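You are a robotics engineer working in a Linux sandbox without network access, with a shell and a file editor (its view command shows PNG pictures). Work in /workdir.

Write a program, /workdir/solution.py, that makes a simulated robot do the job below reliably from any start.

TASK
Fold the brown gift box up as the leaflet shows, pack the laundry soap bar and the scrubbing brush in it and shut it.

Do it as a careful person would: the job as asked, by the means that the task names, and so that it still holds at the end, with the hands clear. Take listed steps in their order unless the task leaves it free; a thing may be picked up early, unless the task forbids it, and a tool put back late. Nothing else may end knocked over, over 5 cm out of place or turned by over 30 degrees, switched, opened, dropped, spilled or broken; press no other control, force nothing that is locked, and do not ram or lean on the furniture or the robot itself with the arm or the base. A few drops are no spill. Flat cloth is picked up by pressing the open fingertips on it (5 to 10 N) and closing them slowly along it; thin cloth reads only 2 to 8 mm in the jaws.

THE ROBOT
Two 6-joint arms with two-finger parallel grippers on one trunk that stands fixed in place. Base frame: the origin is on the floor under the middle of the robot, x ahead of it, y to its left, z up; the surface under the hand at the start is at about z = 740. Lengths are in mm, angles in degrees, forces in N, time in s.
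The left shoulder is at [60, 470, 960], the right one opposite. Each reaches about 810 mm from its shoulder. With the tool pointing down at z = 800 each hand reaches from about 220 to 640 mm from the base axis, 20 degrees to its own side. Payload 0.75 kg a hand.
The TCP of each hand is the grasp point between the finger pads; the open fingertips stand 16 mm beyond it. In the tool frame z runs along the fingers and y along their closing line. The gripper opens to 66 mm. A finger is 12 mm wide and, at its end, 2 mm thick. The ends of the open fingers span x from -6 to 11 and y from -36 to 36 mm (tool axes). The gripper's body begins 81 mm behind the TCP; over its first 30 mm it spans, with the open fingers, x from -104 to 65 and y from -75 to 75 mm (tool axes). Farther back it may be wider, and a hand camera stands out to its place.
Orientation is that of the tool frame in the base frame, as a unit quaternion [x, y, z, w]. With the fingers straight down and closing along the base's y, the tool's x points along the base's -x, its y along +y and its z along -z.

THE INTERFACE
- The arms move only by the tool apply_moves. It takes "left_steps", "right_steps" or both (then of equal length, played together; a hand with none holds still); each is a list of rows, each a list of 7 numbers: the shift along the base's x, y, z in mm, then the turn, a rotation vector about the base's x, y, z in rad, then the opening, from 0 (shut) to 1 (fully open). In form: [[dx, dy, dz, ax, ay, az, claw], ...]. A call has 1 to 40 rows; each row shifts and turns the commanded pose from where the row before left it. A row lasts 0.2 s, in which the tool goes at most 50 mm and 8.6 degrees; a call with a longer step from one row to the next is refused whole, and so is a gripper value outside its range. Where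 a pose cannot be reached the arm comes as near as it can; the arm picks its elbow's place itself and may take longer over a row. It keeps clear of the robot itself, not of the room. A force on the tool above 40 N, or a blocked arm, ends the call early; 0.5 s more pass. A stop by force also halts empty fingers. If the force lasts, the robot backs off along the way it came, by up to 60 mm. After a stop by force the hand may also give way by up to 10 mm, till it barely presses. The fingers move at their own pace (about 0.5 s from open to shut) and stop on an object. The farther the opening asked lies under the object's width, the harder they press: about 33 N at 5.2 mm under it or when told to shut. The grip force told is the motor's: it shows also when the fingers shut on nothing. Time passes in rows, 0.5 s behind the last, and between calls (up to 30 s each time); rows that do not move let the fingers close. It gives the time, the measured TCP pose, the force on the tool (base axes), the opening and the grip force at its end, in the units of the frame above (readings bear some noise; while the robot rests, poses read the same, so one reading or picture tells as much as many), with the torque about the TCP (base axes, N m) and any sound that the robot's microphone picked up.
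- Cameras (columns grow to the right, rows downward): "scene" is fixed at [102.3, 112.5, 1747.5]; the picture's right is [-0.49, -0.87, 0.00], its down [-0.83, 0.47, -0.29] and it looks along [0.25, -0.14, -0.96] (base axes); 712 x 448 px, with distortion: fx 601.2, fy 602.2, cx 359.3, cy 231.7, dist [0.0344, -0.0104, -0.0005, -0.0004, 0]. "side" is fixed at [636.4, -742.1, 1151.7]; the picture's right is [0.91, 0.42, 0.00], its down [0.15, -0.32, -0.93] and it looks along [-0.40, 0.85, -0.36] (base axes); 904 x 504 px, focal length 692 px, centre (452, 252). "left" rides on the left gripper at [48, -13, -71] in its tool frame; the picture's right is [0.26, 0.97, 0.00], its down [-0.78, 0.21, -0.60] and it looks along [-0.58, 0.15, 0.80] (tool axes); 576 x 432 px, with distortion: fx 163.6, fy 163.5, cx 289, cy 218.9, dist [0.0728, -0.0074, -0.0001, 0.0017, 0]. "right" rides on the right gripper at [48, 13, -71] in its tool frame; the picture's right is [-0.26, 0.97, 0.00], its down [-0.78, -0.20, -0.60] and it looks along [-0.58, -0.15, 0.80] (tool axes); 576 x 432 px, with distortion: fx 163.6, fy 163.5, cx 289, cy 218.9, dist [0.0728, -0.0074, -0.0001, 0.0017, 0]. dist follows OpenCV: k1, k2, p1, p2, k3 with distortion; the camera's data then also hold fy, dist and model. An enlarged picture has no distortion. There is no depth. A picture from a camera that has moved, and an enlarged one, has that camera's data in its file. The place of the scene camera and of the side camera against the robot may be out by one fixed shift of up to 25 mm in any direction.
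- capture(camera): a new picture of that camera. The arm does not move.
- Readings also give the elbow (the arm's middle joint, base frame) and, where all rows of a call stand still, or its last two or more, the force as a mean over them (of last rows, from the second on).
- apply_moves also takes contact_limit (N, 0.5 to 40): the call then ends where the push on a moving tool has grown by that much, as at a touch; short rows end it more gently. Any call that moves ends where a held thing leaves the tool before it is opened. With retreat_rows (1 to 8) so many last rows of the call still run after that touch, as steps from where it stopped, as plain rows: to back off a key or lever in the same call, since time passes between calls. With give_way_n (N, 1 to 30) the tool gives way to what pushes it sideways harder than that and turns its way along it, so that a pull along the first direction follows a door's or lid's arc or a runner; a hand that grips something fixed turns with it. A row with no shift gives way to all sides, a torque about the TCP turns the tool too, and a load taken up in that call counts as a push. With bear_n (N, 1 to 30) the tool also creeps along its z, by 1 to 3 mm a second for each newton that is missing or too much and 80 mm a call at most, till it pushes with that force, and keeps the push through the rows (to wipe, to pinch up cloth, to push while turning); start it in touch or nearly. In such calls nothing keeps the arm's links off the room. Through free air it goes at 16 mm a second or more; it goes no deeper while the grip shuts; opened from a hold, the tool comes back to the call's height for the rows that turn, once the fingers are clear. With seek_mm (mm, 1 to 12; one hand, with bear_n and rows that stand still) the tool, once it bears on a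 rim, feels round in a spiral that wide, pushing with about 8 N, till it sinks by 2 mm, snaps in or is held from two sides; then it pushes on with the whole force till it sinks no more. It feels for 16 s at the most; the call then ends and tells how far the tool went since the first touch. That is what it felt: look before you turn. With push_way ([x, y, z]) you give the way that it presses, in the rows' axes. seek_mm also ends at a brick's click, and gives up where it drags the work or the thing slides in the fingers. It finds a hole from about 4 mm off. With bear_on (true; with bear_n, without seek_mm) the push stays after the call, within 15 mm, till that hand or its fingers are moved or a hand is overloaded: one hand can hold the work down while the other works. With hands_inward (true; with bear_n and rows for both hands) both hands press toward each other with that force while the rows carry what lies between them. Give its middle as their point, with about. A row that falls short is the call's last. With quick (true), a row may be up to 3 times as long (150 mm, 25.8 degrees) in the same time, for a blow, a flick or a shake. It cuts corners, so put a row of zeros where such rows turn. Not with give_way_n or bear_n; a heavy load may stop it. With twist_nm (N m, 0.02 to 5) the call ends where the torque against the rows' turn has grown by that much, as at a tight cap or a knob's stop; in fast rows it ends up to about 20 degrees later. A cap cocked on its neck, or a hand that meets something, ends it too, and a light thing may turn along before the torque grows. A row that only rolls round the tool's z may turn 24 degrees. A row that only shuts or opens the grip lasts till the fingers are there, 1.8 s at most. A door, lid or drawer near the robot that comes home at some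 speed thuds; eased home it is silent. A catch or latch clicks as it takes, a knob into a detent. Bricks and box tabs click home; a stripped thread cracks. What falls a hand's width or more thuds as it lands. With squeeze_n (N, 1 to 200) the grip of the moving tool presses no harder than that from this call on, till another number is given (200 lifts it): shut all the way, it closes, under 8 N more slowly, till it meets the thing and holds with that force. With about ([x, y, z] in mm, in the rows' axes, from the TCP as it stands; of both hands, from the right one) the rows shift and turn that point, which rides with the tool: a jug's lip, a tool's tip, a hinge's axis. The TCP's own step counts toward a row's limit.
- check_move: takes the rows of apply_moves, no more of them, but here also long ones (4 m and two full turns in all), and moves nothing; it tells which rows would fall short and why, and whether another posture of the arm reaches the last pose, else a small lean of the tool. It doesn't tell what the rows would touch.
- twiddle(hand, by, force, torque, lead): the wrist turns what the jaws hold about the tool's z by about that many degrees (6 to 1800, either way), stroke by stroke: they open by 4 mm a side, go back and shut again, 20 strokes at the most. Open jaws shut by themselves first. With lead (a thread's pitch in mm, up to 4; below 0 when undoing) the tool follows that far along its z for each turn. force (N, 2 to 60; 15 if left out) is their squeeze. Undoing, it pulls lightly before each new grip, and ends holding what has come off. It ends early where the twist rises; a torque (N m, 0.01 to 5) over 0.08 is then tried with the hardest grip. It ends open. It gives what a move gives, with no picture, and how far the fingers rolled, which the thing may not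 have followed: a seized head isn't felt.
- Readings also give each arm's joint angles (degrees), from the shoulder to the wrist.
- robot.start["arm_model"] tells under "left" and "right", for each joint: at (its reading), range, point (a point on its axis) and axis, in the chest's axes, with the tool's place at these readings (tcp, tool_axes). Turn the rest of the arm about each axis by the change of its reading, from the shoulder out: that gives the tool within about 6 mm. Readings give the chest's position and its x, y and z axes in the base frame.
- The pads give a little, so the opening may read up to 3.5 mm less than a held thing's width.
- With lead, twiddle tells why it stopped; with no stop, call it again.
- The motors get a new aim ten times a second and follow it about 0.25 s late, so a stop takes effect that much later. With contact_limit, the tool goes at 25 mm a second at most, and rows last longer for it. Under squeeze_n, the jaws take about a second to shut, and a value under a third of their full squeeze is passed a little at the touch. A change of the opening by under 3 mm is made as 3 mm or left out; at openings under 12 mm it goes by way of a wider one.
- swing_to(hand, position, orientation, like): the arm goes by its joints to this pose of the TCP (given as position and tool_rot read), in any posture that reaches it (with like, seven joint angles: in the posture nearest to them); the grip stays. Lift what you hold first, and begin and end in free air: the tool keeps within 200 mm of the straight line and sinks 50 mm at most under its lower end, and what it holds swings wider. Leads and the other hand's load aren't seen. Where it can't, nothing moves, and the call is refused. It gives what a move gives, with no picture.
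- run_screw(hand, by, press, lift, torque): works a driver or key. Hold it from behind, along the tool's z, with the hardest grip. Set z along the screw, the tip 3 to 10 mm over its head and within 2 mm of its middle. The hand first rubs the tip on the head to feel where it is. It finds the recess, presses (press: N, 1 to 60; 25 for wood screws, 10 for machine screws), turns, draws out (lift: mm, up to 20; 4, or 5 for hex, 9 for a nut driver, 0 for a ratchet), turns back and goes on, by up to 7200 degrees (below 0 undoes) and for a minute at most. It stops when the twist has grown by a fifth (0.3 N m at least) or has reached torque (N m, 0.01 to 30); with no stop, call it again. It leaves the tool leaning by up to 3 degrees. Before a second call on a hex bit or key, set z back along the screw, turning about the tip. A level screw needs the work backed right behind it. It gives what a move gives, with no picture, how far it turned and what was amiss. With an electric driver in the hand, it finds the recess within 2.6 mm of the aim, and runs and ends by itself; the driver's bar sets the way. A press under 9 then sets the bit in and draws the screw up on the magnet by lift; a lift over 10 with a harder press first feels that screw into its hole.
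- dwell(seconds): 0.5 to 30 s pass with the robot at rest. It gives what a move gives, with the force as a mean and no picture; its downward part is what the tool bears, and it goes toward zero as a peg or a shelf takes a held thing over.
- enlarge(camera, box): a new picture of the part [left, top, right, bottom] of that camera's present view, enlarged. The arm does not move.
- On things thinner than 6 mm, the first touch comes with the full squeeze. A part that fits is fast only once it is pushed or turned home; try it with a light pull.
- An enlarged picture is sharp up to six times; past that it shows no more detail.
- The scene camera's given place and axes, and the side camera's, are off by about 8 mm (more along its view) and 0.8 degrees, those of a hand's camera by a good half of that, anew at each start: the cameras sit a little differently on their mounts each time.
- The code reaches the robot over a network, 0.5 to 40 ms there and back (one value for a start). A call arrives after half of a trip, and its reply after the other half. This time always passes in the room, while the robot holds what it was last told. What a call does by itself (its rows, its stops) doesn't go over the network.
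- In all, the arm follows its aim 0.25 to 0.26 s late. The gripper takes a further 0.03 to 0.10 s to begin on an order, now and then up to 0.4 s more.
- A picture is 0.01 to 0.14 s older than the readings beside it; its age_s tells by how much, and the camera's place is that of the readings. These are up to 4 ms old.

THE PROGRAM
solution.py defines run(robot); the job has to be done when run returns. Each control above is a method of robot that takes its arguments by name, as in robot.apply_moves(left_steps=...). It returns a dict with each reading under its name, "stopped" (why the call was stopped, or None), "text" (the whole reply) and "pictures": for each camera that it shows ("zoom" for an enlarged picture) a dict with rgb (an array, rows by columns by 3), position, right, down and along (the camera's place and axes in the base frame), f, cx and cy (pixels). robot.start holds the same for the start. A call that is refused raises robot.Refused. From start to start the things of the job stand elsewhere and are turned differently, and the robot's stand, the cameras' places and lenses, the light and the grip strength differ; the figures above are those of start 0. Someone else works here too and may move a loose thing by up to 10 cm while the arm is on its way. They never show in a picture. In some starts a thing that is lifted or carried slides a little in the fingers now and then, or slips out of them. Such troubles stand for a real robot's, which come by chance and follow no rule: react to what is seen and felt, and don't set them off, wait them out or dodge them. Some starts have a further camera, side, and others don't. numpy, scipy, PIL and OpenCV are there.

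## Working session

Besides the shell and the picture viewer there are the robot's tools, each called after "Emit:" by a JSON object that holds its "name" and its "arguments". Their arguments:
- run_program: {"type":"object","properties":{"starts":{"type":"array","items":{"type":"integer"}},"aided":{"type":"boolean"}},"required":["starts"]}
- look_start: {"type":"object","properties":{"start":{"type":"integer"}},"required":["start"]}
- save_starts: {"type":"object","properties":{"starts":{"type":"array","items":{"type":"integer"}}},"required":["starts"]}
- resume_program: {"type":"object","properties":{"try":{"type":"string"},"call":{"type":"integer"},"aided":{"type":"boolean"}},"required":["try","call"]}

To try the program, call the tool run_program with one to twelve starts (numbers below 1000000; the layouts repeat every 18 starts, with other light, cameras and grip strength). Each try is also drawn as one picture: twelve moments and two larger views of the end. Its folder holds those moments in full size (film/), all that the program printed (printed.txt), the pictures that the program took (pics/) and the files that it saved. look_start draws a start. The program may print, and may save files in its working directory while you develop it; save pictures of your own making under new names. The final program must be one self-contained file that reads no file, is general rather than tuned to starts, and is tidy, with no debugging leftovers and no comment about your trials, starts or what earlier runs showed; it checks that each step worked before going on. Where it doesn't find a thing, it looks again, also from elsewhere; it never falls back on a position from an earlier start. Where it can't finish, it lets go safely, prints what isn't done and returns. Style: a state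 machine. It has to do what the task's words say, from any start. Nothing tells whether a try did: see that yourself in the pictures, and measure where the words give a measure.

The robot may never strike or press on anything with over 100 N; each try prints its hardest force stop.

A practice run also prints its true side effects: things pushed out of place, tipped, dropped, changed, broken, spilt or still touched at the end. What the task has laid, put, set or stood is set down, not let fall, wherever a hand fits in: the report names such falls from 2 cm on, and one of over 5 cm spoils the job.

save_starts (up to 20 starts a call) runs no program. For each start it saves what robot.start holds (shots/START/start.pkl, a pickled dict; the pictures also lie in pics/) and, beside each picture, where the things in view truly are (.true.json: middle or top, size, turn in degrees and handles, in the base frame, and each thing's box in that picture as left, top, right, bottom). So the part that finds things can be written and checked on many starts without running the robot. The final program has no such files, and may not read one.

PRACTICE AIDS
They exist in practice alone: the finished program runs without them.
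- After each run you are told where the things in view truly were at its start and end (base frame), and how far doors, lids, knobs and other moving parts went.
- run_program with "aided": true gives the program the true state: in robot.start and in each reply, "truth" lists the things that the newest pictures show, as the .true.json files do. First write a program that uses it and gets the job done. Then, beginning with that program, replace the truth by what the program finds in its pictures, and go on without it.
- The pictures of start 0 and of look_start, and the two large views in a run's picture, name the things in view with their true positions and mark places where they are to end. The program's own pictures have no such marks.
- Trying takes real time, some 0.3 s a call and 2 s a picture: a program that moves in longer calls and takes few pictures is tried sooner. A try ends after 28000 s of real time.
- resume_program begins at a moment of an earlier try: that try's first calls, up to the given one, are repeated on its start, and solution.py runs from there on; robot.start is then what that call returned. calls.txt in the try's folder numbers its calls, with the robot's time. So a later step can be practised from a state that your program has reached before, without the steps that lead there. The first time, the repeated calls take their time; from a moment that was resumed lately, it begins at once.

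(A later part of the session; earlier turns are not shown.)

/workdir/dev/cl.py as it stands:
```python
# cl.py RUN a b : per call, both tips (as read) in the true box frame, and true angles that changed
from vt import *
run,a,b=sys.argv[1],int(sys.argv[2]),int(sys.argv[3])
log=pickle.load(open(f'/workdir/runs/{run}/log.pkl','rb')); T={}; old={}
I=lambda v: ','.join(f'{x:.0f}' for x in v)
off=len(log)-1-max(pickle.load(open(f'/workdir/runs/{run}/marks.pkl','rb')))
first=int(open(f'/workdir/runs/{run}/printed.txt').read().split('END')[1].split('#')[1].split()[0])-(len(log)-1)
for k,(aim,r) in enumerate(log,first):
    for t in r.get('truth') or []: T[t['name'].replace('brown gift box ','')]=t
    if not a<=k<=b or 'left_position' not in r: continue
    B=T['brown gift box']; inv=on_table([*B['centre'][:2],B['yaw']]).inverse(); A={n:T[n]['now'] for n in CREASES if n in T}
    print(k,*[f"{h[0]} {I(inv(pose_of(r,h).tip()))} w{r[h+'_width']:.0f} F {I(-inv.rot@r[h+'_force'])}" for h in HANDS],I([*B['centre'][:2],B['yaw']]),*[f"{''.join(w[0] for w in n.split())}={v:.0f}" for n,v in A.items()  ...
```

Emit:
{"name": "run_program", "arguments": {"starts": [49,40,38,36,52,55,63], "aided": true}}

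```text
start 49: the program ran to its end; ended at 1046 s after 826 calls; force stops 0; side effects: none; picture: runs/074_start49/film.png
truly, at the start (base frame, mm): brown gift box middle [284.0, 198.0, 741.0], turned -167.0 degrees; laundry soap bar middle [520.0, -171.0, 754.0], turned -135.0 degrees; brown gift box inside top [284.0, 196.0, 743.0], turned -167.0 degrees; scrubbing brush middle [571.0, 114.0, 755.0], turned 113.0 degrees; brown gift box left side middle [401.0, 225.0, 741.0], turned to -0.0 degrees (shut 90.0, open 0.0); brown gift box left front ear middle [377.0, 325.0, 741.0], turned to -0.0 degrees (shut 90.0, open 0.0); brown gift box front wall middle [260.0, 300.0, 741.0], turned to -0.0 degrees (shut 90.0, open 0.0); brown gift box wall top middle [253.0, 332.0, 741.0], turned to -0.0 degrees (shut 90.0, open 0.0); brown gift box left back ear middle [424.0, 125.0, 741.0], turned to 0.0 degrees (shut 90.0, open 0.0); brown gift box back wall middle [307.0, 95.0, 741.0], turned to -0.0 degrees (shut 90.0, open 0.0); brown gift box inner wall middle [246.0, 362.0, 741.0], turned to -0.0 degrees (shut 90.0, open 0.0); brown gift box right side middle [166.0, 171.0, 741.0], turned to -0.0 degrees (shut 90.0, open 0.0); brown gift box right front ear middle [143.0, 271.0, 741.0], turned to -0.0 degrees (shut 90.0, open 0.0); leaflet middle [594.0, 404.0, 873.0], turned -49.0 degrees; brown gift box right back ear middle [190.0, 71.0, 741.0], turned to 0.0 degrees (shut 90.0, open 0.0); brown gift box left lid wing middle [436.0, 19.0, 741.0], turned to 0.0 degrees (shut 90.0, open 0.0)
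truly, at the end (base frame, mm): brown gift box middle [399.0, 19.0, 741.0], turned -144.0 degrees; laundry soap bar middle [377.0, -1.0, 757.0], turned -54.0 degrees; brown gift box inside top [400.0, 18.0, 743.0], turned -144.0 degrees; scrubbing brush middle [429.0, 37.0, 758.0], turned 126.0 degrees; brown gift box wall top middle [356.0, 79.0, 799.0], turned to 88.6 degrees (shut 90.0, open 0.0); brown gift box right lid wing middle [332.0, -35.0, 773.0], turned to 93.9 degrees (shut 90.0, open 0.0); brown gift box right side middle [325.0, -34.0, 770.0], turned to 90.0 degrees (shut 90.0, open 0.0); brown gift box right back ear middle [392.0, -77.0, 770.0], turned to 89.5 degrees (shut 90.0, open 0.0); brown gift box front wall middle [354.0, 82.0, 770.0], turned to 89.5 degrees (shut 90.0, open 0.0); brown gift box inner wall middle [358.0, 76.0, 771.0], turned to 90.7 degrees (shut 90.0, open 0.0); brown gift box lid flap middle [361.0, 72.0, 768.0], turned to 85.1 degrees (shut 90.0, open 0.0); brown gift box right front ear middle [306.0, 42.0, 770.0], turned to 89.6 degrees (shut 90.0, open 0.0); brown gift box left front ear middle [406.0, 115.0, 770.0], turned to 89.6 degrees (shut 90.0, open 0.0); brown gift box lid middle [403.0, 14.0, 795.0], turned to 94.7 degrees (shut 90.0, open 0.0); brown gift box back wall middle [444.0, -44.0, 770.0], turned to 87.9 degrees (shut 90.0, open 0.0); brown gift box left lid wing middle [470.0, 65.0, 773.0], turned to 95.4 degrees (shut 90.0, open 0.0)
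truly, parts that move: brown gift box left side turns from 90 (shut) to 0 (open) degrees: -0 at the start, -0 to 149.5 on the way, 89.8 at the end; brown gift box left front ear turns from 90 (shut) to 0 (open) degrees: -0 at the start, -29.3 to 172 on the way, 89.6 at the end; brown gift box front wall turns from 90 (shut) to 0 (open) degrees: -0 at the start, -0.8 to 90.5 on the way, 89.5 at the end; brown gift box wall top turns from 90 (shut) to 0 (open) degrees: -0 at the start, -2.4 to 98 on the way, 88.6 at the end; brown gift box left back ear turns from 90 (shut) to 0 (open) degrees: 0 at the start, -29.5 to 172 on the way, 90.1 at the end; brown gift box back wall turns from 90 (shut) to 0 (open) degrees: -0 at the start, -1.4 to 90.4 on the way, 87.9 at the end; brown gift box inner wall turns from 90 (shut) to 0 (open) degrees: -0 at the start, -0 to 110 on the way, 90.7 at the end; brown gift box right side turns from 90 (shut) to 0 (open) degrees: -0 at the start, -0 to 161.2 on the way, 90 at the end

start 40: the program ran to its end; ended at 941 s after 697 calls; force stops 0; side effects: none; picture: runs/074_start40/film.png
truly, at the start (base frame, mm): brown gift box middle [490.0, 21.0, 741.0], turned 4.0 degrees; laundry soap bar middle [438.0, -277.0, 754.0], turned -160.0 degrees; brown gift box inside top [490.0, 23.0, 743.0], turned 4.0 degrees; scrubbing brush middle [594.0, -252.0, 755.0], turned 152.0 degrees; brown gift box left side middle [370.0, 13.0, 741.0], turned to 0.0 degrees (shut 90.0, open 0.0); brown gift box left back ear middle [363.0, 115.0, 741.0], turned to 0.0 degrees (shut 90.0, open 0.0); brown gift box inner wall middle [502.0, -147.0, 741.0], turned to -0.0 degrees (shut 90.0, open 0.0); brown gift box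 left front ear middle [378.0, -90.0, 741.0], turned to -0.0 degrees (shut 90.0, open 0.0); brown gift box back wall middle [483.0, 126.0, 741.0], turned to -0.0 degrees (shut 90.0, open 0.0); brown gift box wall top middle [500.0, -116.0, 741.0], turned to -0.0 degrees (shut 90.0, open 0.0); brown gift box left lid wing middle [367.0, 222.0, 741.0], turned to 0.0 degrees (shut 90.0, open 0.0); brown gift box front wall middle [498.0, -84.0, 741.0], turned to -0.0 degrees (shut 90.0, open 0.0); brown gift box lid middle [476.0, 226.0, 741.0], turned to 0.0 degrees (shut 90.0, open 0.0); brown gift box right side middle [610.0, 29.0, 741.0], turned to -0.0 degrees (shut 90.0, open 0.0); brown gift box right front ear middle [617.0, -73.0, 741.0], turned to -0.0 degrees (shut 90.0, open 0.0); brown gift box right back ear middle [603.0, 132.0, 741.0], turned to 0.0 degrees (shut 90.0, open 0.0)
truly, at the end (base frame, mm): brown gift box middle [439.0, 14.0, 741.0], turned -29.0 degrees; laundry soap bar middle [474.0, 2.0, 757.0], turned -119.0 degrees; brown gift box inside top [440.0, 15.0, 743.0], turned -29.0 degrees; scrubbing brush middle [414.0, 36.0, 758.0], turned -118.0 degrees; brown gift box wall top middle [404.0, -51.0, 799.0], turned to 89.6 degrees (shut 90.0, open 0.0); brown gift box left lid wing middle [365.0, 59.0, 773.0], turned to 91.6 degrees (shut 90.0, open 0.0); brown gift box left side middle [358.0, 58.0, 770.0], turned to 89.7 degrees (shut 90.0, open 0.0); brown gift box left back ear middle [419.0, 108.0, 770.0], turned to 89.5 degrees (shut 90.0, open 0.0); brown gift box front wall middle [402.0, -54.0, 770.0], turned to 89.5 degrees (shut 90.0, open 0.0); brown gift box left front ear middle [349.0, -21.0, 770.0], turned to 89.6 degrees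 (shut 90.0, open 0.0); brown gift box inner wall middle [405.0, -48.0, 770.0], turned to 89.7 degrees (shut 90.0, open 0.0); brown gift box lid flap middle [408.0, -44.0, 768.0], turned to 85.1 degrees (shut 90.0, open 0.0); brown gift box right front ear middle [458.0, -81.0, 770.0], turned to 89.6 degrees (shut 90.0, open 0.0); brown gift box lid middle [442.0, 20.0, 795.0], turned to 94.7 degrees (shut 90.0, open 0.0); brown gift box back wall middle [476.0, 82.0, 770.0], turned to 87.9 degrees (shut 90.0, open 0.0); brown gift box right lid wing middle [516.0, -23.0, 773.0], turned to 94.2 degrees (shut 90.0, open 0.0)
truly, parts that move: brown gift box left side turns from 90 (shut) to 0 (open) degrees: 0 at the start, 0 to 148.4 on the way, 89.7 at the end; brown gift box left back ear turns from 90 (shut) to 0 (open) degrees: 0 at the start, -25.6 to 172 on the way, 89.5 at the end; brown gift box inner wall turns from 90 (shut) to 0 (open) degrees: -0 at the start, -0 to 111.8 on the way, 89.7 at the end; brown gift box left front ear turns from 90 (shut) to 0 (open) degrees: -0 at the start, -25.5 to 172 on the way, 89.6 at the end; brown gift box back wall turns from 90 (shut) to 0 (open) degrees: -0 at the start, -1.4 to 90.4 on the way, 87.9 at the end; brown gift box wall top turns from 90 (shut) to 0 (open) degrees: -0 at the start, -0 to 89.7 on the way, 89.6 at the end; brown gift box left lid wing turns from 90 (shut) to 0 (open) degrees: 0 at the start, 0 to 172 on the way, 91.6 at the end; brown gift box front wall turns from 90 (shut) to 0 (open) degrees: -0 at the start, -0.1 to 90.8 on the way, 89.5 at the end

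start 38: the program ran to its end; ended at 1156 s after 866 calls; force stops 0; side effects: none; picture: runs/074_start38/film.png
truly, at the start (base frame, mm): brown gift box middle [441.0, 229.0, 741.0], turned 59.0 degrees; laundry soap bar middle [592.0, -75.0, 754.0], turned 164.0 degrees; brown gift box inside top [439.0, 230.0, 743.0], turned 59.0 degrees; scrubbing brush middle [432.0, -23.0, 755.0], turned -107.0 degrees; brown gift box back wall middle [350.0, 283.0, 741.0], turned to -0.0 degrees (shut 90.0, open 0.0); brown gift box left back ear middle [291.0, 179.0, 741.0], turned to 0.0 degrees (shut 90.0, open 0.0); brown gift box left side middle [379.0, 126.0, 741.0], turned to 0.0 degrees (shut 90.0, open 0.0); brown gift box lid middle [265.0, 335.0, 741.0], turned to 0.0 degrees (shut 90.0, open 0.0); brown gift box left lid wing middle [206.0, 243.0, 741.0], turned to 0.0 degrees (shut 90.0, open 0.0); brown gift box right back ear middle [414.0, 385.0, 741.0], turned to 0.0 degrees (shut 90.0, open 0.0); brown gift box right side middle [503.0, 332.0, 741.0], turned to -0.0 degrees (shut 90.0, open 0.0); brown gift box front wall middle [531.0, 175.0, 741.0], turned to -0.0 degrees (shut 90.0, open 0.0); brown gift box left front ear middle [467.0, 74.0, 741.0], turned to -0.0 degrees (shut 90.0, open 0.0); brown gift box right lid wing middle [318.0, 430.0, 741.0], turned to 0.0 degrees (shut 90.0, open 0.0); brown gift box wall top middle [558.0, 159.0, 741.0], turned to -0.0 degrees (shut 90.0, open 0.0); brown gift box lid flap middle [183.0, 384.0, 741.0], turned to 0.0 degrees (shut 90.0, open 0.0)
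truly, at the end (base frame, mm): brown gift box middle [412.0, 25.0, 741.0], turned -17.0 degrees; laundry soap bar middle [449.0, 23.0, 757.0], turned -108.0 degrees; scrubbing brush middle [384.0, 41.0, 758.0], turned -108.0 degrees; brown gift box wall top middle [391.0, -45.0, 798.0], turned to 93.9 degrees (shut 90.0, open 0.0); brown gift box left back ear middle [374.0, 114.0, 770.0], turned to 89.5 degrees (shut 90.0, open 0.0); brown gift box left lid wing middle [331.0, 55.0, 774.0], turned to 91.7 degrees (shut 90.0, open 0.0); brown gift box left side middle [325.0, 52.0, 770.0], turned to 89.8 degrees (shut 90.0, open 0.0); brown gift box left front ear middle [332.0, -27.0, 770.0], turned to 89.6 degrees (shut 90.0, open 0.0); brown gift box front wall middle [390.0, -48.0, 770.0], turned to 89.5 degrees (shut 90.0, open 0.0); brown gift box inner wall middle [392.0, -41.0, 770.0], turned to 85.4 degrees (shut 90.0, open 0.0); brown gift box lid flap middle [394.0, -37.0, 768.0], turned to 85.2 degrees (shut 90.0, open 0.0); brown gift box lid middle [414.0, 32.0, 795.0], turned to 94.6 degrees (shut 90.0, open 0.0); brown gift box back wall middle [435.0, 100.0, 770.0], turned to 87.9 degrees (shut 90.0, open 0.0); brown gift box right front ear middle [450.0, -62.0, 769.0], turned to 89.6 degrees (shut 90.0, open 0.0); brown gift box right back ear middle [492.0, 78.0, 769.0], turned to 89.5 degrees (shut 90.0, open 0.0); brown gift box right lid wing middle [496.0, 5.0, 774.0], turned to 93.3 degrees (shut 90.0, open 0.0)
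truly, parts that move: brown gift box back wall turns from 90 (shut) to 0 (open) degrees: -0 at the start, -1.2 to 90.5 on the way, 87.9 at the end; brown gift box left back ear turns from 90 (shut) to 0 (open) degrees: 0 at the start, -31.9 to 172 on the way, 89.5 at the end; brown gift box left side turns from 90 (shut) to 0 (open) degrees: 0 at the start, 0 to 150 on the way, 89.8 at the end; brown gift box lid turns from 90 (shut) to 0 (open) degrees: 0 at the start, -1.4 to 94.6 on the way, 94.6 at the end; brown gift box left lid wing turns from 90 (shut) to 0 (open) degrees: 0 at the start, 0 to 172 on the way, 91.7 at the end; brown gift box right back ear turns from 90 (shut) to 0 (open) degrees: 0 at the start, -78.6 to 172 on the way, 89.5 at the end; brown gift box right side turns from 90 (shut) to 0 (open) degrees: -0 at the start, -0 to 161.3 on the way, 91 at the end; brown gift box front wall turns from 90 (shut) to 0 (open) degrees: -0 at the start, -0.1 to 90.5 on the way, 89.5 at the end

start 36: the program ran to its end; ended at 1110 s after 825 calls; force stops 0; side effects: none; picture: runs/074_start36/film.png
truly, at the start (base frame, mm): brown gift box middle [335.0, 77.0, 741.0], turned -25.0 degrees; laundry soap bar middle [300.0, -271.0, 754.0], turned 88.0 degrees; brown gift box inside top [335.0, 78.0, 743.0], turned -25.0 degrees; scrubbing brush middle [428.0, -246.0, 755.0], turned -18.0 degrees; brown gift box left side middle [226.0, 128.0, 741.0], turned to -0.0 degrees (shut 90.0, open 0.0); brown gift box front wall middle [290.0, -19.0, 741.0], turned to -0.0 degrees (shut 90.0, open 0.0); brown gift box left front ear middle [182.0, 35.0, 741.0], turned to -0.0 degrees (shut 90.0, open 0.0); brown gift box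 wall top middle [276.0, -48.0, 741.0], turned to -0.0 degrees (shut 90.0, open 0.0); brown gift box back wall middle [380.0, 172.0, 741.0], turned to -0.0 degrees (shut 90.0, open 0.0); brown gift box left back ear middle [270.0, 220.0, 741.0], turned to 0.0 degrees (shut 90.0, open 0.0); brown gift box inner wall middle [263.0, -76.0, 741.0], turned to -0.0 degrees (shut 90.0, open 0.0); brown gift box right side middle [443.0, 25.0, 741.0], turned to -0.0 degrees (shut 90.0, open 0.0); brown gift box right front ear middle [400.0, -67.0, 741.0], turned to -0.0 degrees (shut 90.0, open 0.0); brown gift box right back ear middle [487.0, 118.0, 741.0], turned to 0.0 degrees (shut 90.0, open 0.0); brown gift box lid middle [422.0, 262.0, 741.0], turned to 0.0 degrees (shut 90.0, open 0.0); brown gift box left lid wing middle [325.0, 312.0, 741.0], turned to 0.0 degrees (shut 90.0, open 0.0)
truly, at the end (base frame, mm): brown gift box middle [318.0, -29.0, 741.0], turned -26.0 degrees; laundry soap bar middle [348.0, -36.0, 757.0], turned -115.0 degrees; brown gift box inside top [318.0, -27.0, 743.0], turned -26.0 degrees; scrubbing brush middle [288.0, -8.0, 758.0], turned 63.0 degrees; brown gift box wall top middle [285.0, -95.0, 798.0], turned to 92.7 degrees (shut 90.0, open 0.0); brown gift box left back ear middle [295.0, 64.0, 769.0], turned to 89.5 degrees (shut 90.0, open 0.0); brown gift box left lid wing middle [243.0, 13.0, 773.0], turned to 92.6 degrees (shut 90.0, open 0.0); brown gift box left side middle [236.0, 11.0, 770.0], turned to 91.3 degrees (shut 90.0, open 0.0); brown gift box front wall middle [284.0, -98.0, 770.0], turned to 89.5 degrees (shut 90.0, open 0.0); brown gift box inner wall middle [287.0, -91.0, 770.0], turned to 86.6 degrees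 (shut 90.0, open 0.0); brown gift box left front ear middle [230.0, -67.0, 769.0], turned to 89.6 degrees (shut 90.0, open 0.0); brown gift box lid flap middle [289.0, -87.0, 768.0], turned to 85.1 degrees (shut 90.0, open 0.0); brown gift box lid middle [321.0, -23.0, 795.0], turned to 94.7 degrees (shut 90.0, open 0.0); brown gift box back wall middle [352.0, 41.0, 770.0], turned to 87.9 degrees (shut 90.0, open 0.0); brown gift box right front ear middle [341.0, -122.0, 770.0], turned to 89.6 degrees (shut 90.0, open 0.0); brown gift box right back ear middle [406.0, 9.0, 770.0], turned to 89.5 degrees (shut 90.0, open 0.0)
truly, parts that move: brown gift box left side turns from 90 (shut) to 0 (open) degrees: -0 at the start, -0 to 161.3 on the way, 91.3 at the end; brown gift box front wall turns from 90 (shut) to 0 (open) degrees: -0 at the start, -0.2 to 90.6 on the way, 89.5 at the end; brown gift box left front ear turns from 90 (shut) to 0 (open) degrees: -0 at the start, -78.4 to 172 on the way, 89.6 at the end; brown gift box wall top turns from 90 (shut) to 0 (open) degrees: -0 at the start, -0.5 to 97.4 on the way, 92.7 at the end; brown gift box back wall turns from 90 (shut) to 0 (open) degrees: -0 at the start, -1.7 to 90.4 on the way, 87.9 at the end; brown gift box left back ear turns from 90 (shut) to 0 (open) degrees: 0 at the start, -78.4 to 172 on the way, 89.5 at the end; brown gift box inner wall turns from 90 (shut) to 0 (open) degrees: -0 at the start, -0 to 110.6 on the way, 86.6 at the end; brown gift box right side turns from 90 (shut) to 0 (open) degrees: -0 at the start, -0 to 159.2 on the way, 89.7 at the end

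start 52: the program ran to its end; ended at 1068 s after 801 calls; force stops 1, the hardest at 48 N; side effects: none; picture: runs/074_start52/film.png
truly, at the start (base frame, mm): brown gift box middle [358.0, 32.0, 741.0], turned 2.0 degrees; laundry soap bar middle [393.0, -266.0, 754.0], turned 144.0 degrees; brown gift box inside top [358.0, 34.0, 743.0], turned 2.0 degrees; scrubbing brush middle [552.0, -363.0, 755.0], turned 79.0 degrees; brown gift box left side middle [237.0, 29.0, 741.0], turned to -0.0 degrees (shut 90.0, open 0.0); brown gift box left back ear middle [235.0, 132.0, 741.0], turned to 0.0 degrees (shut 90.0, open 0.0); brown gift box back wall middle [355.0, 137.0, 741.0], turned to -0.0 degrees (shut 90.0, open 0.0); brown gift box left front ear middle [240.0, -74.0, 741.0], turned to -0.0 degrees (shut 90.0, open 0.0); brown gift box front wall middle [360.0, -73.0, 741.0], turned to -0.0 degrees (shut 90.0, open 0.0); brown gift box wall top middle [361.0, -105.0, 741.0], turned to -0.0 degrees (shut 90.0, open 0.0); brown gift box inner wall middle [362.0, -136.0, 741.0], turned to -0.0 degrees (shut 90.0, open 0.0); brown gift box right side middle [478.0, 35.0, 741.0], turned to -0.0 degrees (shut 90.0, open 0.0); brown gift box left lid wing middle [243.0, 238.0, 741.0], turned to 0.0 degrees (shut 90.0, open 0.0); brown gift box lid middle [352.0, 237.0, 741.0], turned to 0.0 degrees (shut 90.0, open 0.0); brown gift box right back ear middle [475.0, 138.0, 741.0], turned to 0.0 degrees (shut 90.0, open 0.0); brown gift box right front ear middle [480.0, -67.0, 741.0], turned to -0.0 degrees (shut 90.0, open 0.0)
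truly, at the end (base frame, mm): brown gift box middle [395.0, 6.0, 741.0], turned -37.0 degrees; laundry soap bar middle [426.0, -16.0, 757.0], turned 53.0 degrees; brown gift box inside top [396.0, 7.0, 743.0], turned -37.0 degrees; scrubbing brush middle [381.0, 40.0, 758.0], turned 53.0 degrees; brown gift box wall top middle [351.0, -53.0, 798.0], turned to 93.0 degrees (shut 90.0, open 0.0); brown gift box left lid wing middle [329.0, 62.0, 773.0], turned to 91.8 degrees (shut 90.0, open 0.0); brown gift box left side middle [322.0, 61.0, 770.0], turned to 90.4 degrees (shut 90.0, open 0.0); brown gift box left back ear middle [390.0, 102.0, 770.0], turned to 89.5 degrees (shut 90.0, open 0.0); brown gift box front wall middle [349.0, -55.0, 770.0], turned to 89.5 degrees (shut 90.0, open 0.0); brown gift box inner wall middle [353.0, -50.0, 770.0], turned to 86.3 degrees (shut 90.0, open 0.0); brown gift box lid flap middle [356.0, -46.0, 768.0], turned to 85.1 degrees (shut 90.0, open 0.0); brown gift box right front ear middle [400.0, -90.0, 770.0], turned to 89.6 degrees (shut 90.0, open 0.0); brown gift box left front ear middle [301.0, -15.0, 770.0], turned to 89.6 degrees (shut 90.0, open 0.0); brown gift box lid middle [399.0, 12.0, 795.0], turned to 94.7 degrees (shut 90.0, open 0.0); brown gift box back wall middle [442.0, 68.0, 770.0], turned to 87.9 degrees (shut 90.0, open 0.0); brown gift box right lid wing middle [466.0, -42.0, 773.0], turned to 95.1 degrees (shut 90.0, open 0.0)
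truly, parts that move: brown gift box left side turns from 90 (shut) to 0 (open) degrees: -0 at the start, -0 to 161.1 on the way, 90.4 at the end; brown gift box left back ear turns from 90 (shut) to 0 (open) degrees: 0 at the start, -77.8 to 172 on the way, 89.5 at the end; brown gift box back wall turns from 90 (shut) to 0 (open) degrees: -0 at the start, -1.7 to 90.5 on the way, 87.9 at the end; brown gift box left front ear turns from 90 (shut) to 0 (open) degrees: -0 at the start, -76.4 to 172 on the way, 89.6 at the end; brown gift box front wall turns from 90 (shut) to 0 (open) degrees: -0 at the start, -0.3 to 90.6 on the way, 89.5 at the end; brown gift box wall top turns from 90 (shut) to 0 (open) degrees: -0 at the start, -1 to 97.2 on the way, 93 at the end; brown gift box inner wall turns from 90 (shut) to 0 (open) degrees: -0 at the start, -0 to 110.8 on the way, 86.3 at the end; brown gift box right side turns from 90 (shut) to 0 (open) degrees: -0 at the start, -0 to 158.7 on the way, 90.2 at the end

start 55: the program ran to its end; ended at 708 s after 543 calls; force stops 1, the hardest at 40 N; side effects: none; picture: runs/074_start55/film.png
truly, at the start (base frame, mm): brown gift box middle [353.0, 105.0, 741.0], turned 32.0 degrees; laundry soap bar middle [486.0, -139.0, 754.0], turned 98.0 degrees; brown gift box inside top [352.0, 107.0, 743.0], turned 32.0 degrees; scrubbing brush middle [595.0, -108.0, 755.0], turned -58.0 degrees; brown gift box right back ear middle [400.0, 256.0, 741.0], turned to 0.0 degrees (shut 90.0, open 0.0); brown gift box right side middle [455.0, 169.0, 741.0], turned to -0.0 degrees (shut 90.0, open 0.0); brown gift box back wall middle [297.0, 195.0, 741.0], turned to -0.0 degrees (shut 90.0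, open 0.0); brown gift box right lid wing middle [334.0, 340.0, 741.0], turned to 0.0 degrees (shut 90.0, open 0.0); brown gift box right front ear middle [509.0, 82.0, 741.0], turned to -0.0 degrees (shut 90.0, open 0.0); brown gift box lid middle [244.0, 280.0, 741.0], turned to 0.0 degrees (shut 90.0, open 0.0); brown gift box left front ear middle [305.0, -45.0, 741.0], turned to -0.0 degrees (shut 90.0, open 0.0); brown gift box inner wall middle [442.0, -38.0, 741.0], turned to -0.0 degrees (shut 90.0, open 0.0); brown gift box wall top middle [425.0, -11.0, 741.0], turned to -0.0 degrees (shut 90.0, open 0.0); leaflet middle [575.0, 470.0, 873.0], turned -52.0 degrees; brown gift box front wall middle [408.0, 16.0, 741.0], turned to -0.0 degrees (shut 90.0, open 0.0); brown gift box left back ear middle [196.0, 129.0, 741.0], turned to 0.0 degrees (shut 90.0, open 0.0)
truly, at the end (base frame, mm): brown gift box middle [387.0, 60.0, 742.0], turned 125.0 degrees; laundry soap bar middle [486.0, -139.0, 754.0], turned 98.0 degrees; brown gift box inside top [385.0, 59.0, 743.0], turned 125.0 degrees; scrubbing brush middle [626.0, -262.0, 755.0], turned -59.0 degrees; brown gift box right side middle [334.0, 135.0, 770.0], turned to 89.9 degrees (shut 90.0, open 0.0); brown gift box left lid wing middle [279.0, -149.0, 742.0], turned to 0.7 degrees (shut 90.0, open 0.0); brown gift box lid middle [219.0, -58.0, 741.0], turned to -0.0 degrees (shut 90.0, open 0.0); brown gift box right back ear middle [292.0, 69.0, 770.0], turned to 91.8 degrees (shut 90.0, open 0.0); brown gift box left back ear middle [363.0, -32.0, 769.0], turned to 91.1 degrees (shut 90.0, open 0.0); brown gift box lid flap middle [141.0, -113.0, 741.0], turned to 0.0 degrees (shut 90.0,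 open 0.0); brown gift box right front ear middle [411.0, 153.0, 770.0], turned to 89.0 degrees (shut 90.0, open 0.0); brown gift box back wall middle [301.0, -1.0, 742.0], turned to 0.0 degrees (shut 90.0, open 0.0); brown gift box inner wall middle [455.0, 108.0, 800.0], turned to 63.2 degrees (shut 90.0, open 0.0); brown gift box left side middle [439.0, -14.0, 770.0], turned to 91.3 degrees (shut 90.0, open 0.0); brown gift box right lid wing middle [154.0, 29.0, 742.0], turned to 1.4 degrees (shut 90.0, open 0.0); brown gift box wall top middle [478.0, 124.0, 789.0], turned to 50.9 degrees (shut 90.0, open 0.0)
truly, parts that move: brown gift box right back ear turns from 90 (shut) to 0 (open) degrees: 0 at the start, -78.2 to 172 on the way, 91.8 at the end; brown gift box right side turns from 90 (shut) to 0 (open) degrees: -0 at the start, -0 to 161.2 on the way, 89.9 at the end; brown gift box back wall turns from 90 (shut) to 0 (open) degrees: -0 at the start, -3.3 to 4.3 on the way, 0 at the end; brown gift box right lid wing turns from 90 (shut) to 0 (open) degrees: 0 at the start, 0 to 1.4 on the way, 1.4 at the end; brown gift box right front ear turns from 90 (shut) to 0 (open) degrees: -0 at the start, -78.2 to 172 on the way, 89 at the end; brown gift box lid turns from 90 (shut) to 0 (open) degrees: 0 at the start, -1.9 to 0.1 on the way, -0 at the end; brown gift box left front ear turns from 90 (shut) to 0 (open) degrees: -0 at the start, -76 to 172 on the way, 89.6 at the end; brown gift box inner wall turns from 90 (shut) to 0 (open) degrees: -0 at the start, -0 to 110.3 on the way, 63.2 at the end

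start 63: the program ran to its end; ended at 1081 s after 821 calls; force stops 0; side effects: none; picture: runs/074_start63/film.png
truly, at the start (base frame, mm): brown gift box middle [405.0, 123.0, 741.0], turned 78.0 degrees; laundry soap bar middle [567.0, -108.0, 754.0], turned -90.0 degrees; brown gift box inside top [403.0, 124.0, 743.0], turned 78.0 degrees; scrubbing brush middle [696.0, -182.0, 755.0], turned 119.0 degrees; brown gift box back wall middle [302.0, 146.0, 741.0], turned to -0.0 degrees (shut 90.0, open 0.0); brown gift box lid middle [204.0, 167.0, 741.0], turned to -0.0 degrees (shut 90.0, open 0.0); brown gift box left back ear middle [279.0, 28.0, 741.0], turned to 0.0 degrees (shut 90.0, open 0.0); brown gift box left lid wing middle [178.0, 62.0, 741.0], turned to 0.0 degrees (shut 90.0, open 0.0); brown gift box left side middle [379.0, 6.0, 741.0], turned to 0.0 degrees (shut 90.0, open 0.0); brown gift box lid flap middle [111.0, 188.0, 741.0], turned to 0.0 degrees (shut 90.0, open 0.0); brown gift box right lid wing middle [224.0, 274.0, 741.0], turned to 0.0 degrees (shut 90.0, open 0.0); brown gift box right back ear middle [330.0, 262.0, 741.0], turned to 0.0 degrees (shut 90.0, open 0.0); brown gift box right side middle [431.0, 241.0, 741.0], turned to -0.0 degrees (shut 90.0, open 0.0); brown gift box front wall middle [508.0, 101.0, 741.0], turned to -0.0 degrees (shut 90.0, open 0.0); brown gift box left front ear middle [479.0, -16.0, 741.0], turned to -0.0 degrees (shut 90.0, open 0.0); brown gift box wall top middle [539.0, 94.0, 741.0], turned to -0.0 degrees (shut 90.0, open 0.0)
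truly, at the end (base frame, mm): brown gift box middle [327.0, 59.0, 741.0], turned -161.0 degrees; laundry soap bar middle [303.0, 43.0, 757.0], turned -70.0 degrees; brown gift box inside top [327.0, 58.0, 743.0], turned -161.0 degrees; scrubbing brush middle [368.0, 71.0, 758.0], turned 109.0 degrees; brown gift box right back ear middle [292.0, -30.0, 770.0], turned to 89.5 degrees (shut 90.0, open 0.0); brown gift box wall top middle [303.0, 129.0, 798.0], turned to 94.0 degrees (shut 90.0, open 0.0); brown gift box right lid wing middle [247.0, 27.0, 774.0], turned to 92.4 degrees (shut 90.0, open 0.0); brown gift box right side middle [241.0, 29.0, 770.0], turned to 90.2 degrees (shut 90.0, open 0.0); brown gift box back wall middle [352.0, -14.0, 770.0], turned to 87.9 degrees (shut 90.0, open 0.0); brown gift box right front ear middle [244.0, 108.0, 770.0], turned to 89.6 degrees (shut 90.0, open 0.0); brown gift box front wall middle [302.0, 132.0, 770.0], turned to 89.5 degrees (shut 90.0, open 0.0); brown gift box lid middle [329.0, 53.0, 796.0], turned to 94.0 degrees (shut 90.0, open 0.0); brown gift box inner wall middle [304.0, 125.0, 770.0], turned to 85.3 degrees (shut 90.0, open 0.0); brown gift box lid flap middle [306.0, 121.0, 770.0], turned to 85.8 degrees (shut 90.0, open 0.0); brown gift box left front ear middle [362.0, 149.0, 770.0], turned to 89.6 degrees (shut 90.0, open 0.0); brown gift box left back ear middle [410.0, 10.0, 770.0], turned to 89.5 degrees (shut 90.0, open 0.0)
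truly, parts that move: brown gift box back wall turns from 90 (shut) to 0 (open) degrees: -0 at the start, -1.8 to 90.5 on the way, 87.9 at the end; brown gift box lid turns from 90 (shut) to 0 (open) degrees: -0 at the start, -0.3 to 94 on the way, 94 at the end; brown gift box left back ear turns from 90 (shut) to 0 (open) degrees: 0 at the start, -31.2 to 172 on the way, 89.5 at the end; brown gift box left lid wing turns from 90 (shut) to 0 (open) degrees: 0 at the start, 0 to 172 on the way, 93.5 at the end; brown gift box left side turns from 90 (shut) to 0 (open) degrees: 0 at the start, 0 to 149.7 on the way, 89.8 at the end; brown gift box lid flap turns from 90 (shut) to 0 (open) degrees: 0 at the start, 0 to 117.3 on the way, 85.8 at the end; brown gift box right lid wing turns from 90 (shut) to 0 (open) degrees: 0 at the start, 0 to 172 on the way, 92.4 at the end; brown gift box right back ear turns from 90 (shut) to 0 (open) degrees: 0 at the start, -78.7 to 172 on the way, 89.5 at the end
```

```bash
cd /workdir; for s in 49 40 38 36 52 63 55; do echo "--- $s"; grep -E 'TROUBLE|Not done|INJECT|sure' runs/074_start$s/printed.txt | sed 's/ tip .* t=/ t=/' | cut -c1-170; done
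```

```text
--- 49
   sure 0.61 of 374 t=12 #10 (284,198,-167) 
   sure 0.68 of 371 t=954 #755 (393,27,-143) 
   sure 1.00 of 377 t=982 #775 (393,27,-143) 
--- 40
   sure 1.00 of 368 t=846 #622 (434,5,-29) 
   sure 0.48 of 396 t=871 #643 (434,5,-29) 
--- 38
   sure 0.99 of 322 t=10 #10 (441,229,59) 
   sure 0.29 of 316 t=56 #47 (441,229,59) 
   sure 1.00 of 375 t=1039 #782 (413,29,-17) 
   sure 0.03 of 301 t=1066 #802 (413,29,-17) 
   TROUBLE the soap bar has been moved t=1066 #802 (413,29,-17) 
   sure 0.26 of 302 t=1079 #813 (413,29,-17) 
--- 36
   INJECT press_ridge
   TROUBLE injected in press_ridge t=561 #419 (379,31,-25) iw=109
   sure 1.00 of 316 t=968 #722 (308,-27,-73) 
   sure 0.70 of 332 t=994 #742 (308,-27,-73) 
   INJECT poise
   TROUBLE injected in poise t=1048 #781 (317,-29,-27) 
--- 52
   TROUBLE stopped in row 2 (right hand): the force on the tool passed its limit at 48 N (the readings are from after the t=521 #389 (388,26,-27) wt=0.2 iw=14
   INJECT press_ridge
   TROUBLE injected in press_ridge t=584 #441 (392,26,-27) iw=109
   sure 0.55 of 358 t=948 #711 (388,0,-39) 
   sure 1.00 of 346 t=970 #730 (388,-1,-39) 
   INJECT poise
   TROUBLE injected in poise t=1011 #758 (387,-2,-39) 
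--- 63
   sure 0.38 of 454 t=11 #10 (405,123,78) 
   sure 0.47 of 373 t=911 #701 (387,24,-141) 
   TROUBLE the brush is no longer there t=941 #719 (387,24,-141) 
   TROUBLE the brush is no longer there t=951 #727 (387,24,-141) 
   TROUBLE the brush is no longer there t=961 #735 (387,24,-141) 
   sure 1.00 of 276 t=997 #766 (332,60,-161) 
--- 55
   INJECT press_ridge
   TROUBLE injected in press_ridge t=622 #477 (387,60,126) wt=70 iw=109
   TROUBLE stopped in row 1 (right hand): the force on the tool passed its limit at 40 N (the readings are from after the t=675 #523 (390,61,125) fw=52 wt=51 iw=63
   TROUBLE no place on the table suits the next step t=687 #531 (387,60,125) 
   TROUBLE no place on the table suits the next step t=694 #535 (387,60,125) 
   TROUBLE no place on the table suits the next step t=701 #539 (387,60,125) 
   TROUBLE no place on the table suits the next step t=708 #543 (387,60,125) 
Not done: roll the front wall over the ears and lock its tabs; fold the lid's wings and flap; raise the back wall; pack the soap bar and the brush; shut the lid; see that
```

```bash
cd /workdir; python3 - <<'E'
import re
def part(run,a,b,w=175):
    L=open(f'/workdir/runs/{run}/printed.txt').read().split('\n'); k=0
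    for l in L:
        m=re.search(r'#(\d+)',l)
        if m: k=int(m.group(1))
        if a<=k<=b and not l.strip().startswith(('lag','glance','drag')): print(re.sub(r' (ls|lfe|lbe|rs|rfe|rbe|llw|rlw|lf|l|bw)=\S+','',l)[:w])
print('--55'); part('074_start55',470,531)
print('--63'); part('074_start63',712,766)
E
```

```text
--55
   pinch 8.1 tip 26,-80,19 F -3,-5,1 A -1,98,4 F 0,1,-17 t=619 #474 (387,60,126) fw=90 wt=70 iw=110
   INJECT press_ridge
   TROUBLE injected in press_ridge t=622 #477 (387,60,126) wt=70 iw=109
   done t=634 #485 (387,58,126) fw=90 wt=70 iw=108 p bar=486,-139,754,98,0 brush=626,-262,755,-59,0 | err 6,-0,0 wt-53 iw+48 lfe+7
== SeatTabs tabs left cost 0.0 z 0,0,-10 tip 25,-71,61
   pressed tip 24,-71,66 F 2,0,-29 A -333,344,307 F 1,3,-1 t=643 #493 (387,58,126) wt=70 iw=108
   rocked tip 24,-71,66 F -1,-0,-31 A -333,344,307 F 2,4,-1 t=647 #498 (386,58,126)
   done t=652 #503 (386,58,126) fw=90? wt=70 iw=108 p bar=486,-139,754,98,0 brush=626,-262,755,-59,0 | err 7,-0,0 wt-53 iw+49 lf-5
== RollOver inner wall left cost 3.7 z -3,5,-8 tip 23,-104,56 anchor 0,100,3 2,-1,-10
   TROUBLE stopped in row 1 (right hand): the force on the tool passed its limit at 40 N (the readings are from after the t=675 #523 (390,61,125) fw=52 wt=51 iw=63
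   done t=687 #531 (387,60,125) fw=51 wt=51 iw=63 p bar=486,-139,754,98,0 brush=626,-262,755,-59,0 | err 6,-0,0 fw+5 wt-39 iw+33 lfe+5
   TROUBLE no place on the table suits the next step t=687 #531 (387,60,125) 
--63
   done t=936 #717 (387,24,-141) fw=90 wt=94 iw=85 p bar=367,6,757,-51,0 brush=696,-182,755,119,0 | err 13,3,-0 wt-4 iw+5 rfe-6
== Fetch brush right cost 3.7 z -6,4,-7 tip -112,369,31
   spot None true 696,-182,755,119
   TROUBLE the brush is no longer there t=941 #719 (387,24,-141) 
   done t=946 #725 (387,24,-141) fw=90 wt=94 iw=85 p bar=367,6,757,-51,0 brush=696,-182,755,119,0 | err 13,3,-0 wt-4 iw+5 rfe-5
== Fetch brush right cost 3.3 z -6,4,-7 tip -109,372,31
   spot None true 696,-182,755,119
   TROUBLE the brush is no longer there t=951 #727 (387,24,-141) 
   done t=956 #733 (387,24,-141) fw=90 wt=94 iw=85 p bar=367,6,757,-51,0 brush=696,-182,755,119,0 | err 12,4,-0 wt-4 iw+5 rfe-5
== Fetch brush right cost 3.3 z -6,4,-7 tip -109,373,31
   spot None true 696,-182,755,119
   TROUBLE the brush is no longer there t=961 #735 (387,24,-141) 
   done t=966 #741 (387,24,-141) fw=90 wt=94 iw=85 p bar=367,6,757,-51,0 brush=696,-182,755,119,0 | err 12,4,-0 wt-4 iw+5 rfe-6
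== Fetch brush right cost 3.1 z -5,3,-8 tip -107,372,31
   spot 704,-172,123 true 696,-182,755,119
   NOTE the right wrist leant on something, up to 5 N
   done t=990 #761 (332,60,-161) fw=90 wt=94 iw=85 p bar=309,44,757,-70,0 brush=582,-179,755,119,0 | err 11,4,0 wt-4 iw+5 rfe-6
== Pack brush right cost 3.2 z -2,-2,-9 tip -33,5,16
   spot 592,-172,120 true 582,-179,755,119
   sure 1.00 of 276 tip -158,303,49 F 1,1,-2 A -86,-340,311 F -0,-1,2 t=997 #766 (332,60,-161) 
```

```bash
cd /workdir; for r in 074_start55 071_start37 071_start19; do echo "-- $r"; grep -E "^== (Transfer|Fetch|Move|RollO)|edge|TROUBLE|####" runs/$r/printed.txt | sed -E 's/ (ls|lfe|lbe|rs|rfe|rbe|llw|rlw|lf|l|bw|fw|wt|iw)=\S+//g' | cut -c1-130 | head -14; done; for s in 36 52; do grep -A22 "INJECT press_ridge" runs/074_start$s/printed.txt | grep -E "^==|heard|pressed|rocked" | cut -c1-120 | head -6; done; python3 dev/cl.py 074_start55 518 523 | cut -c1-110
```

```text
-- 074_start55
   edge 124,124,45 -700,-352 leaflet 524,416,45
   edge 130,130,45 -700,-1196 leaflet 512,424,39 soap bar 488,-140,99 brush 600,-104,123
#### CLEAR t=4 #4 (353,105,32)  p bar=486,-139,754,98,0 brush=595,-108,755,-58,0 cpu 2
== Fetch brush right cost 1.1 z 5,0,-9 tip 95,-313,31
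#### SIDES t=35 #28 (353,105,32)  p bar=486,-139,754,98,0 brush=626,-262,755,-59,0 cpu 3
== Move to 380,141,43 cpu 18
#### EARS t=248 #203 (386,147,41) p bar=486,-139,754,98,0 brush=626,-262,755,-59,0 cpu 23
== Move to 435,30,117 cpu 47
#### FRONT t=469 #371 (432,37,117) p bar=486,-139,754,98,0 brush=626,-262,755,-59,0 cpu 58
== Move to 390,60,126 cpu 63
== Move to 390,60,126 cpu 71
== Move to 390,60,126 cpu 77
== RollOver inner wall left cost 3.7 z -3,4,-8 tip 28,-194,51 anchor 0,100,3 1,-2,-10
   TROUBLE injected in press_ridge t=622 #477 (387,60,126)
-- 071_start37
   edge 113,119,46 -712,-368 leaflet 508,412,40
   edge 127,127,45 -704,-1196 leaflet 512,416,37 soap bar 488,-144,99 brush 600,-112,123
#### CLEAR t=4 #4 (353,105,32)  p bar=486,-139,754,98,0 brush=595,-108,755,-58,0 cpu 2
== Fetch brush right cost 1.0 z 5,0,-9 tip 96,-312,31
#### SIDES t=32 #24 (353,105,32)  p bar=486,-139,754,98,0 brush=621,-227,755,-60,0 cpu 3
== Move to 390,120,36 cpu 16
#### EARS t=248 #200 (391,125,36) p bar=486,-139,754,98,0 brush=621,-227,755,-60,0 cpu 21
== Move to 435,120,135 cpu 36
#### FRONT t=459 #350 (430,134,135) p bar=486,-139,754,98,0 brush=621,-227,755,-60,0 cpu 47
== Move to 345,180,162 cpu 54
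== Move to 390,60,126 cpu 63
== RollOver inner wall left cost 3.6 z -3,4,-8 tip 28,-194,52 anchor 0,100,3 2,-1,-10
#### LID_EDGES t=626 #470 (388,68,126) p bar=486,-139,754,98,0 brush=621,-227,755,-60,0 cpu 65
== Move to 593,0,54 cpu 72
-- 071_start19
   edge 333,138,23 -544,532 leaflet 520,424,40
   edge 130,130,45 -700,-356 leaflet 516,428,37 soap bar 488,-132,99 brush 600,-104,123
#### CLEAR t=5 #4 (353,105,32)  p bar=486,-139,754,98,0 brush=595,-108,755,-58,0 cpu 2
== Transfer soap bar right cost 0.4 z 3,-1,-9 tip 13,-478,13
== Fetch brush right cost 1.2 z 5,0,-9 tip 95,-328,31
== Transfer brush right cost 2.2 z 1,-2,-10 tip -6,-388,13
#### SIDES t=72 #57 (353,105,32)  p bar=617,-292,754,17,0 brush=556,-226,755,-154,0 cpu 5
== Move to 425,84,34 cpu 23
#### EARS t=267 #207 (419,79,34) p bar=617,-292,754,17,0 brush=556,-226,755,-154,0 cpu 27
== Move to 412,-30,333 cpu 55
#### FRONT t=491 #361 (407,-24,-27) p bar=617,-292,754,17,0 brush=556,-226,755,-154,0 cpu 67
== Move to 345,60,27 cpu 76
== RollOver inner wall right cost 3.1 z 2,4,-9 tip -51,-193,52 anchor -25,120,3 -3,0,-10
   TROUBLE the other hand cannot get at the ridge t=610 #449 (340,55,27)
== SeatTabs tabs right cost 0.0 z 0,0,-10 tip -25,-71,61
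   pressed tip -26,-71,64 F 0,-0,-28 A -220,320,308 F -0,0,2 t=582 #434 (376,33,-24^1) wt=70 iw=108 bw=-0.9
   rocked tip -26,-70,64 F -1,-3,-29 A -220,320,308 F -0,-0,2 t=585 #439 (376,33,-24) bw=-0.0
== RollOver inner wall right cost 2.2 z -1,5,-8 tip 27,-104,55 anchor 25,120,3 0,0,-10
   pressed tip 33,-79,16 F -0,0,0 A -69,-72,65 F 1,-2,-23 t=622 #470 (376,31,-24) wt=72 iw=108
== RollOver inner wall right cost 2.1 z -1,5,-8 tip 27,-104,55 anchor 25,120,3 1,-2,-10
   pressed tip 33,-81,16 F -1,3,1 A -69,-72,65 F -0,-0,-21 t=626 #474 (398,22,-27) wt=71 iw=109
   NOTE heard: click, click
   rocked tip 31,-90,15 F 3,9,-1 A -69,-71,62 F -2,1,-21 t=632 #482 (398,21,-27) wt=93 iw=86
== SeatTabs tabs right cost 0.0 z 0,0,-10 tip -25,-71,61
518 l 29,-66,18 w50 F -5,-1,-3 r -6,100,2 w0 F 0,-3,-23 388,60,126 fw=90 wt=70 iw=107 bw=-0 l=0 lf=0 ls=91 lfe
519 l 27,-70,11 w42 F -5,-2,-3 r -6,100,2 w0 F 0,-2,-23 388,60,126
520 l 26,-74,9 w34 F -5,-0,-2 r -6,100,2 w0 F -0,-3,-23 388,60,126
521 l 25,-68,9 w8 F -0,0,1 r -5,97,3 w0 F -1,1,-0 388,59,126 iw=110
522 l 21,-52,23 w63 F 6,3,4 r -8,99,3 w0 F -0,3,-0 389,61,125 fw=70 wt=51 iw=64 bw=3
523 l 20,-50,97 w62 F -0,1,4 r -8,100,3 w0 F -1,3,0 390,61,125 fw=52 bw=-0
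```

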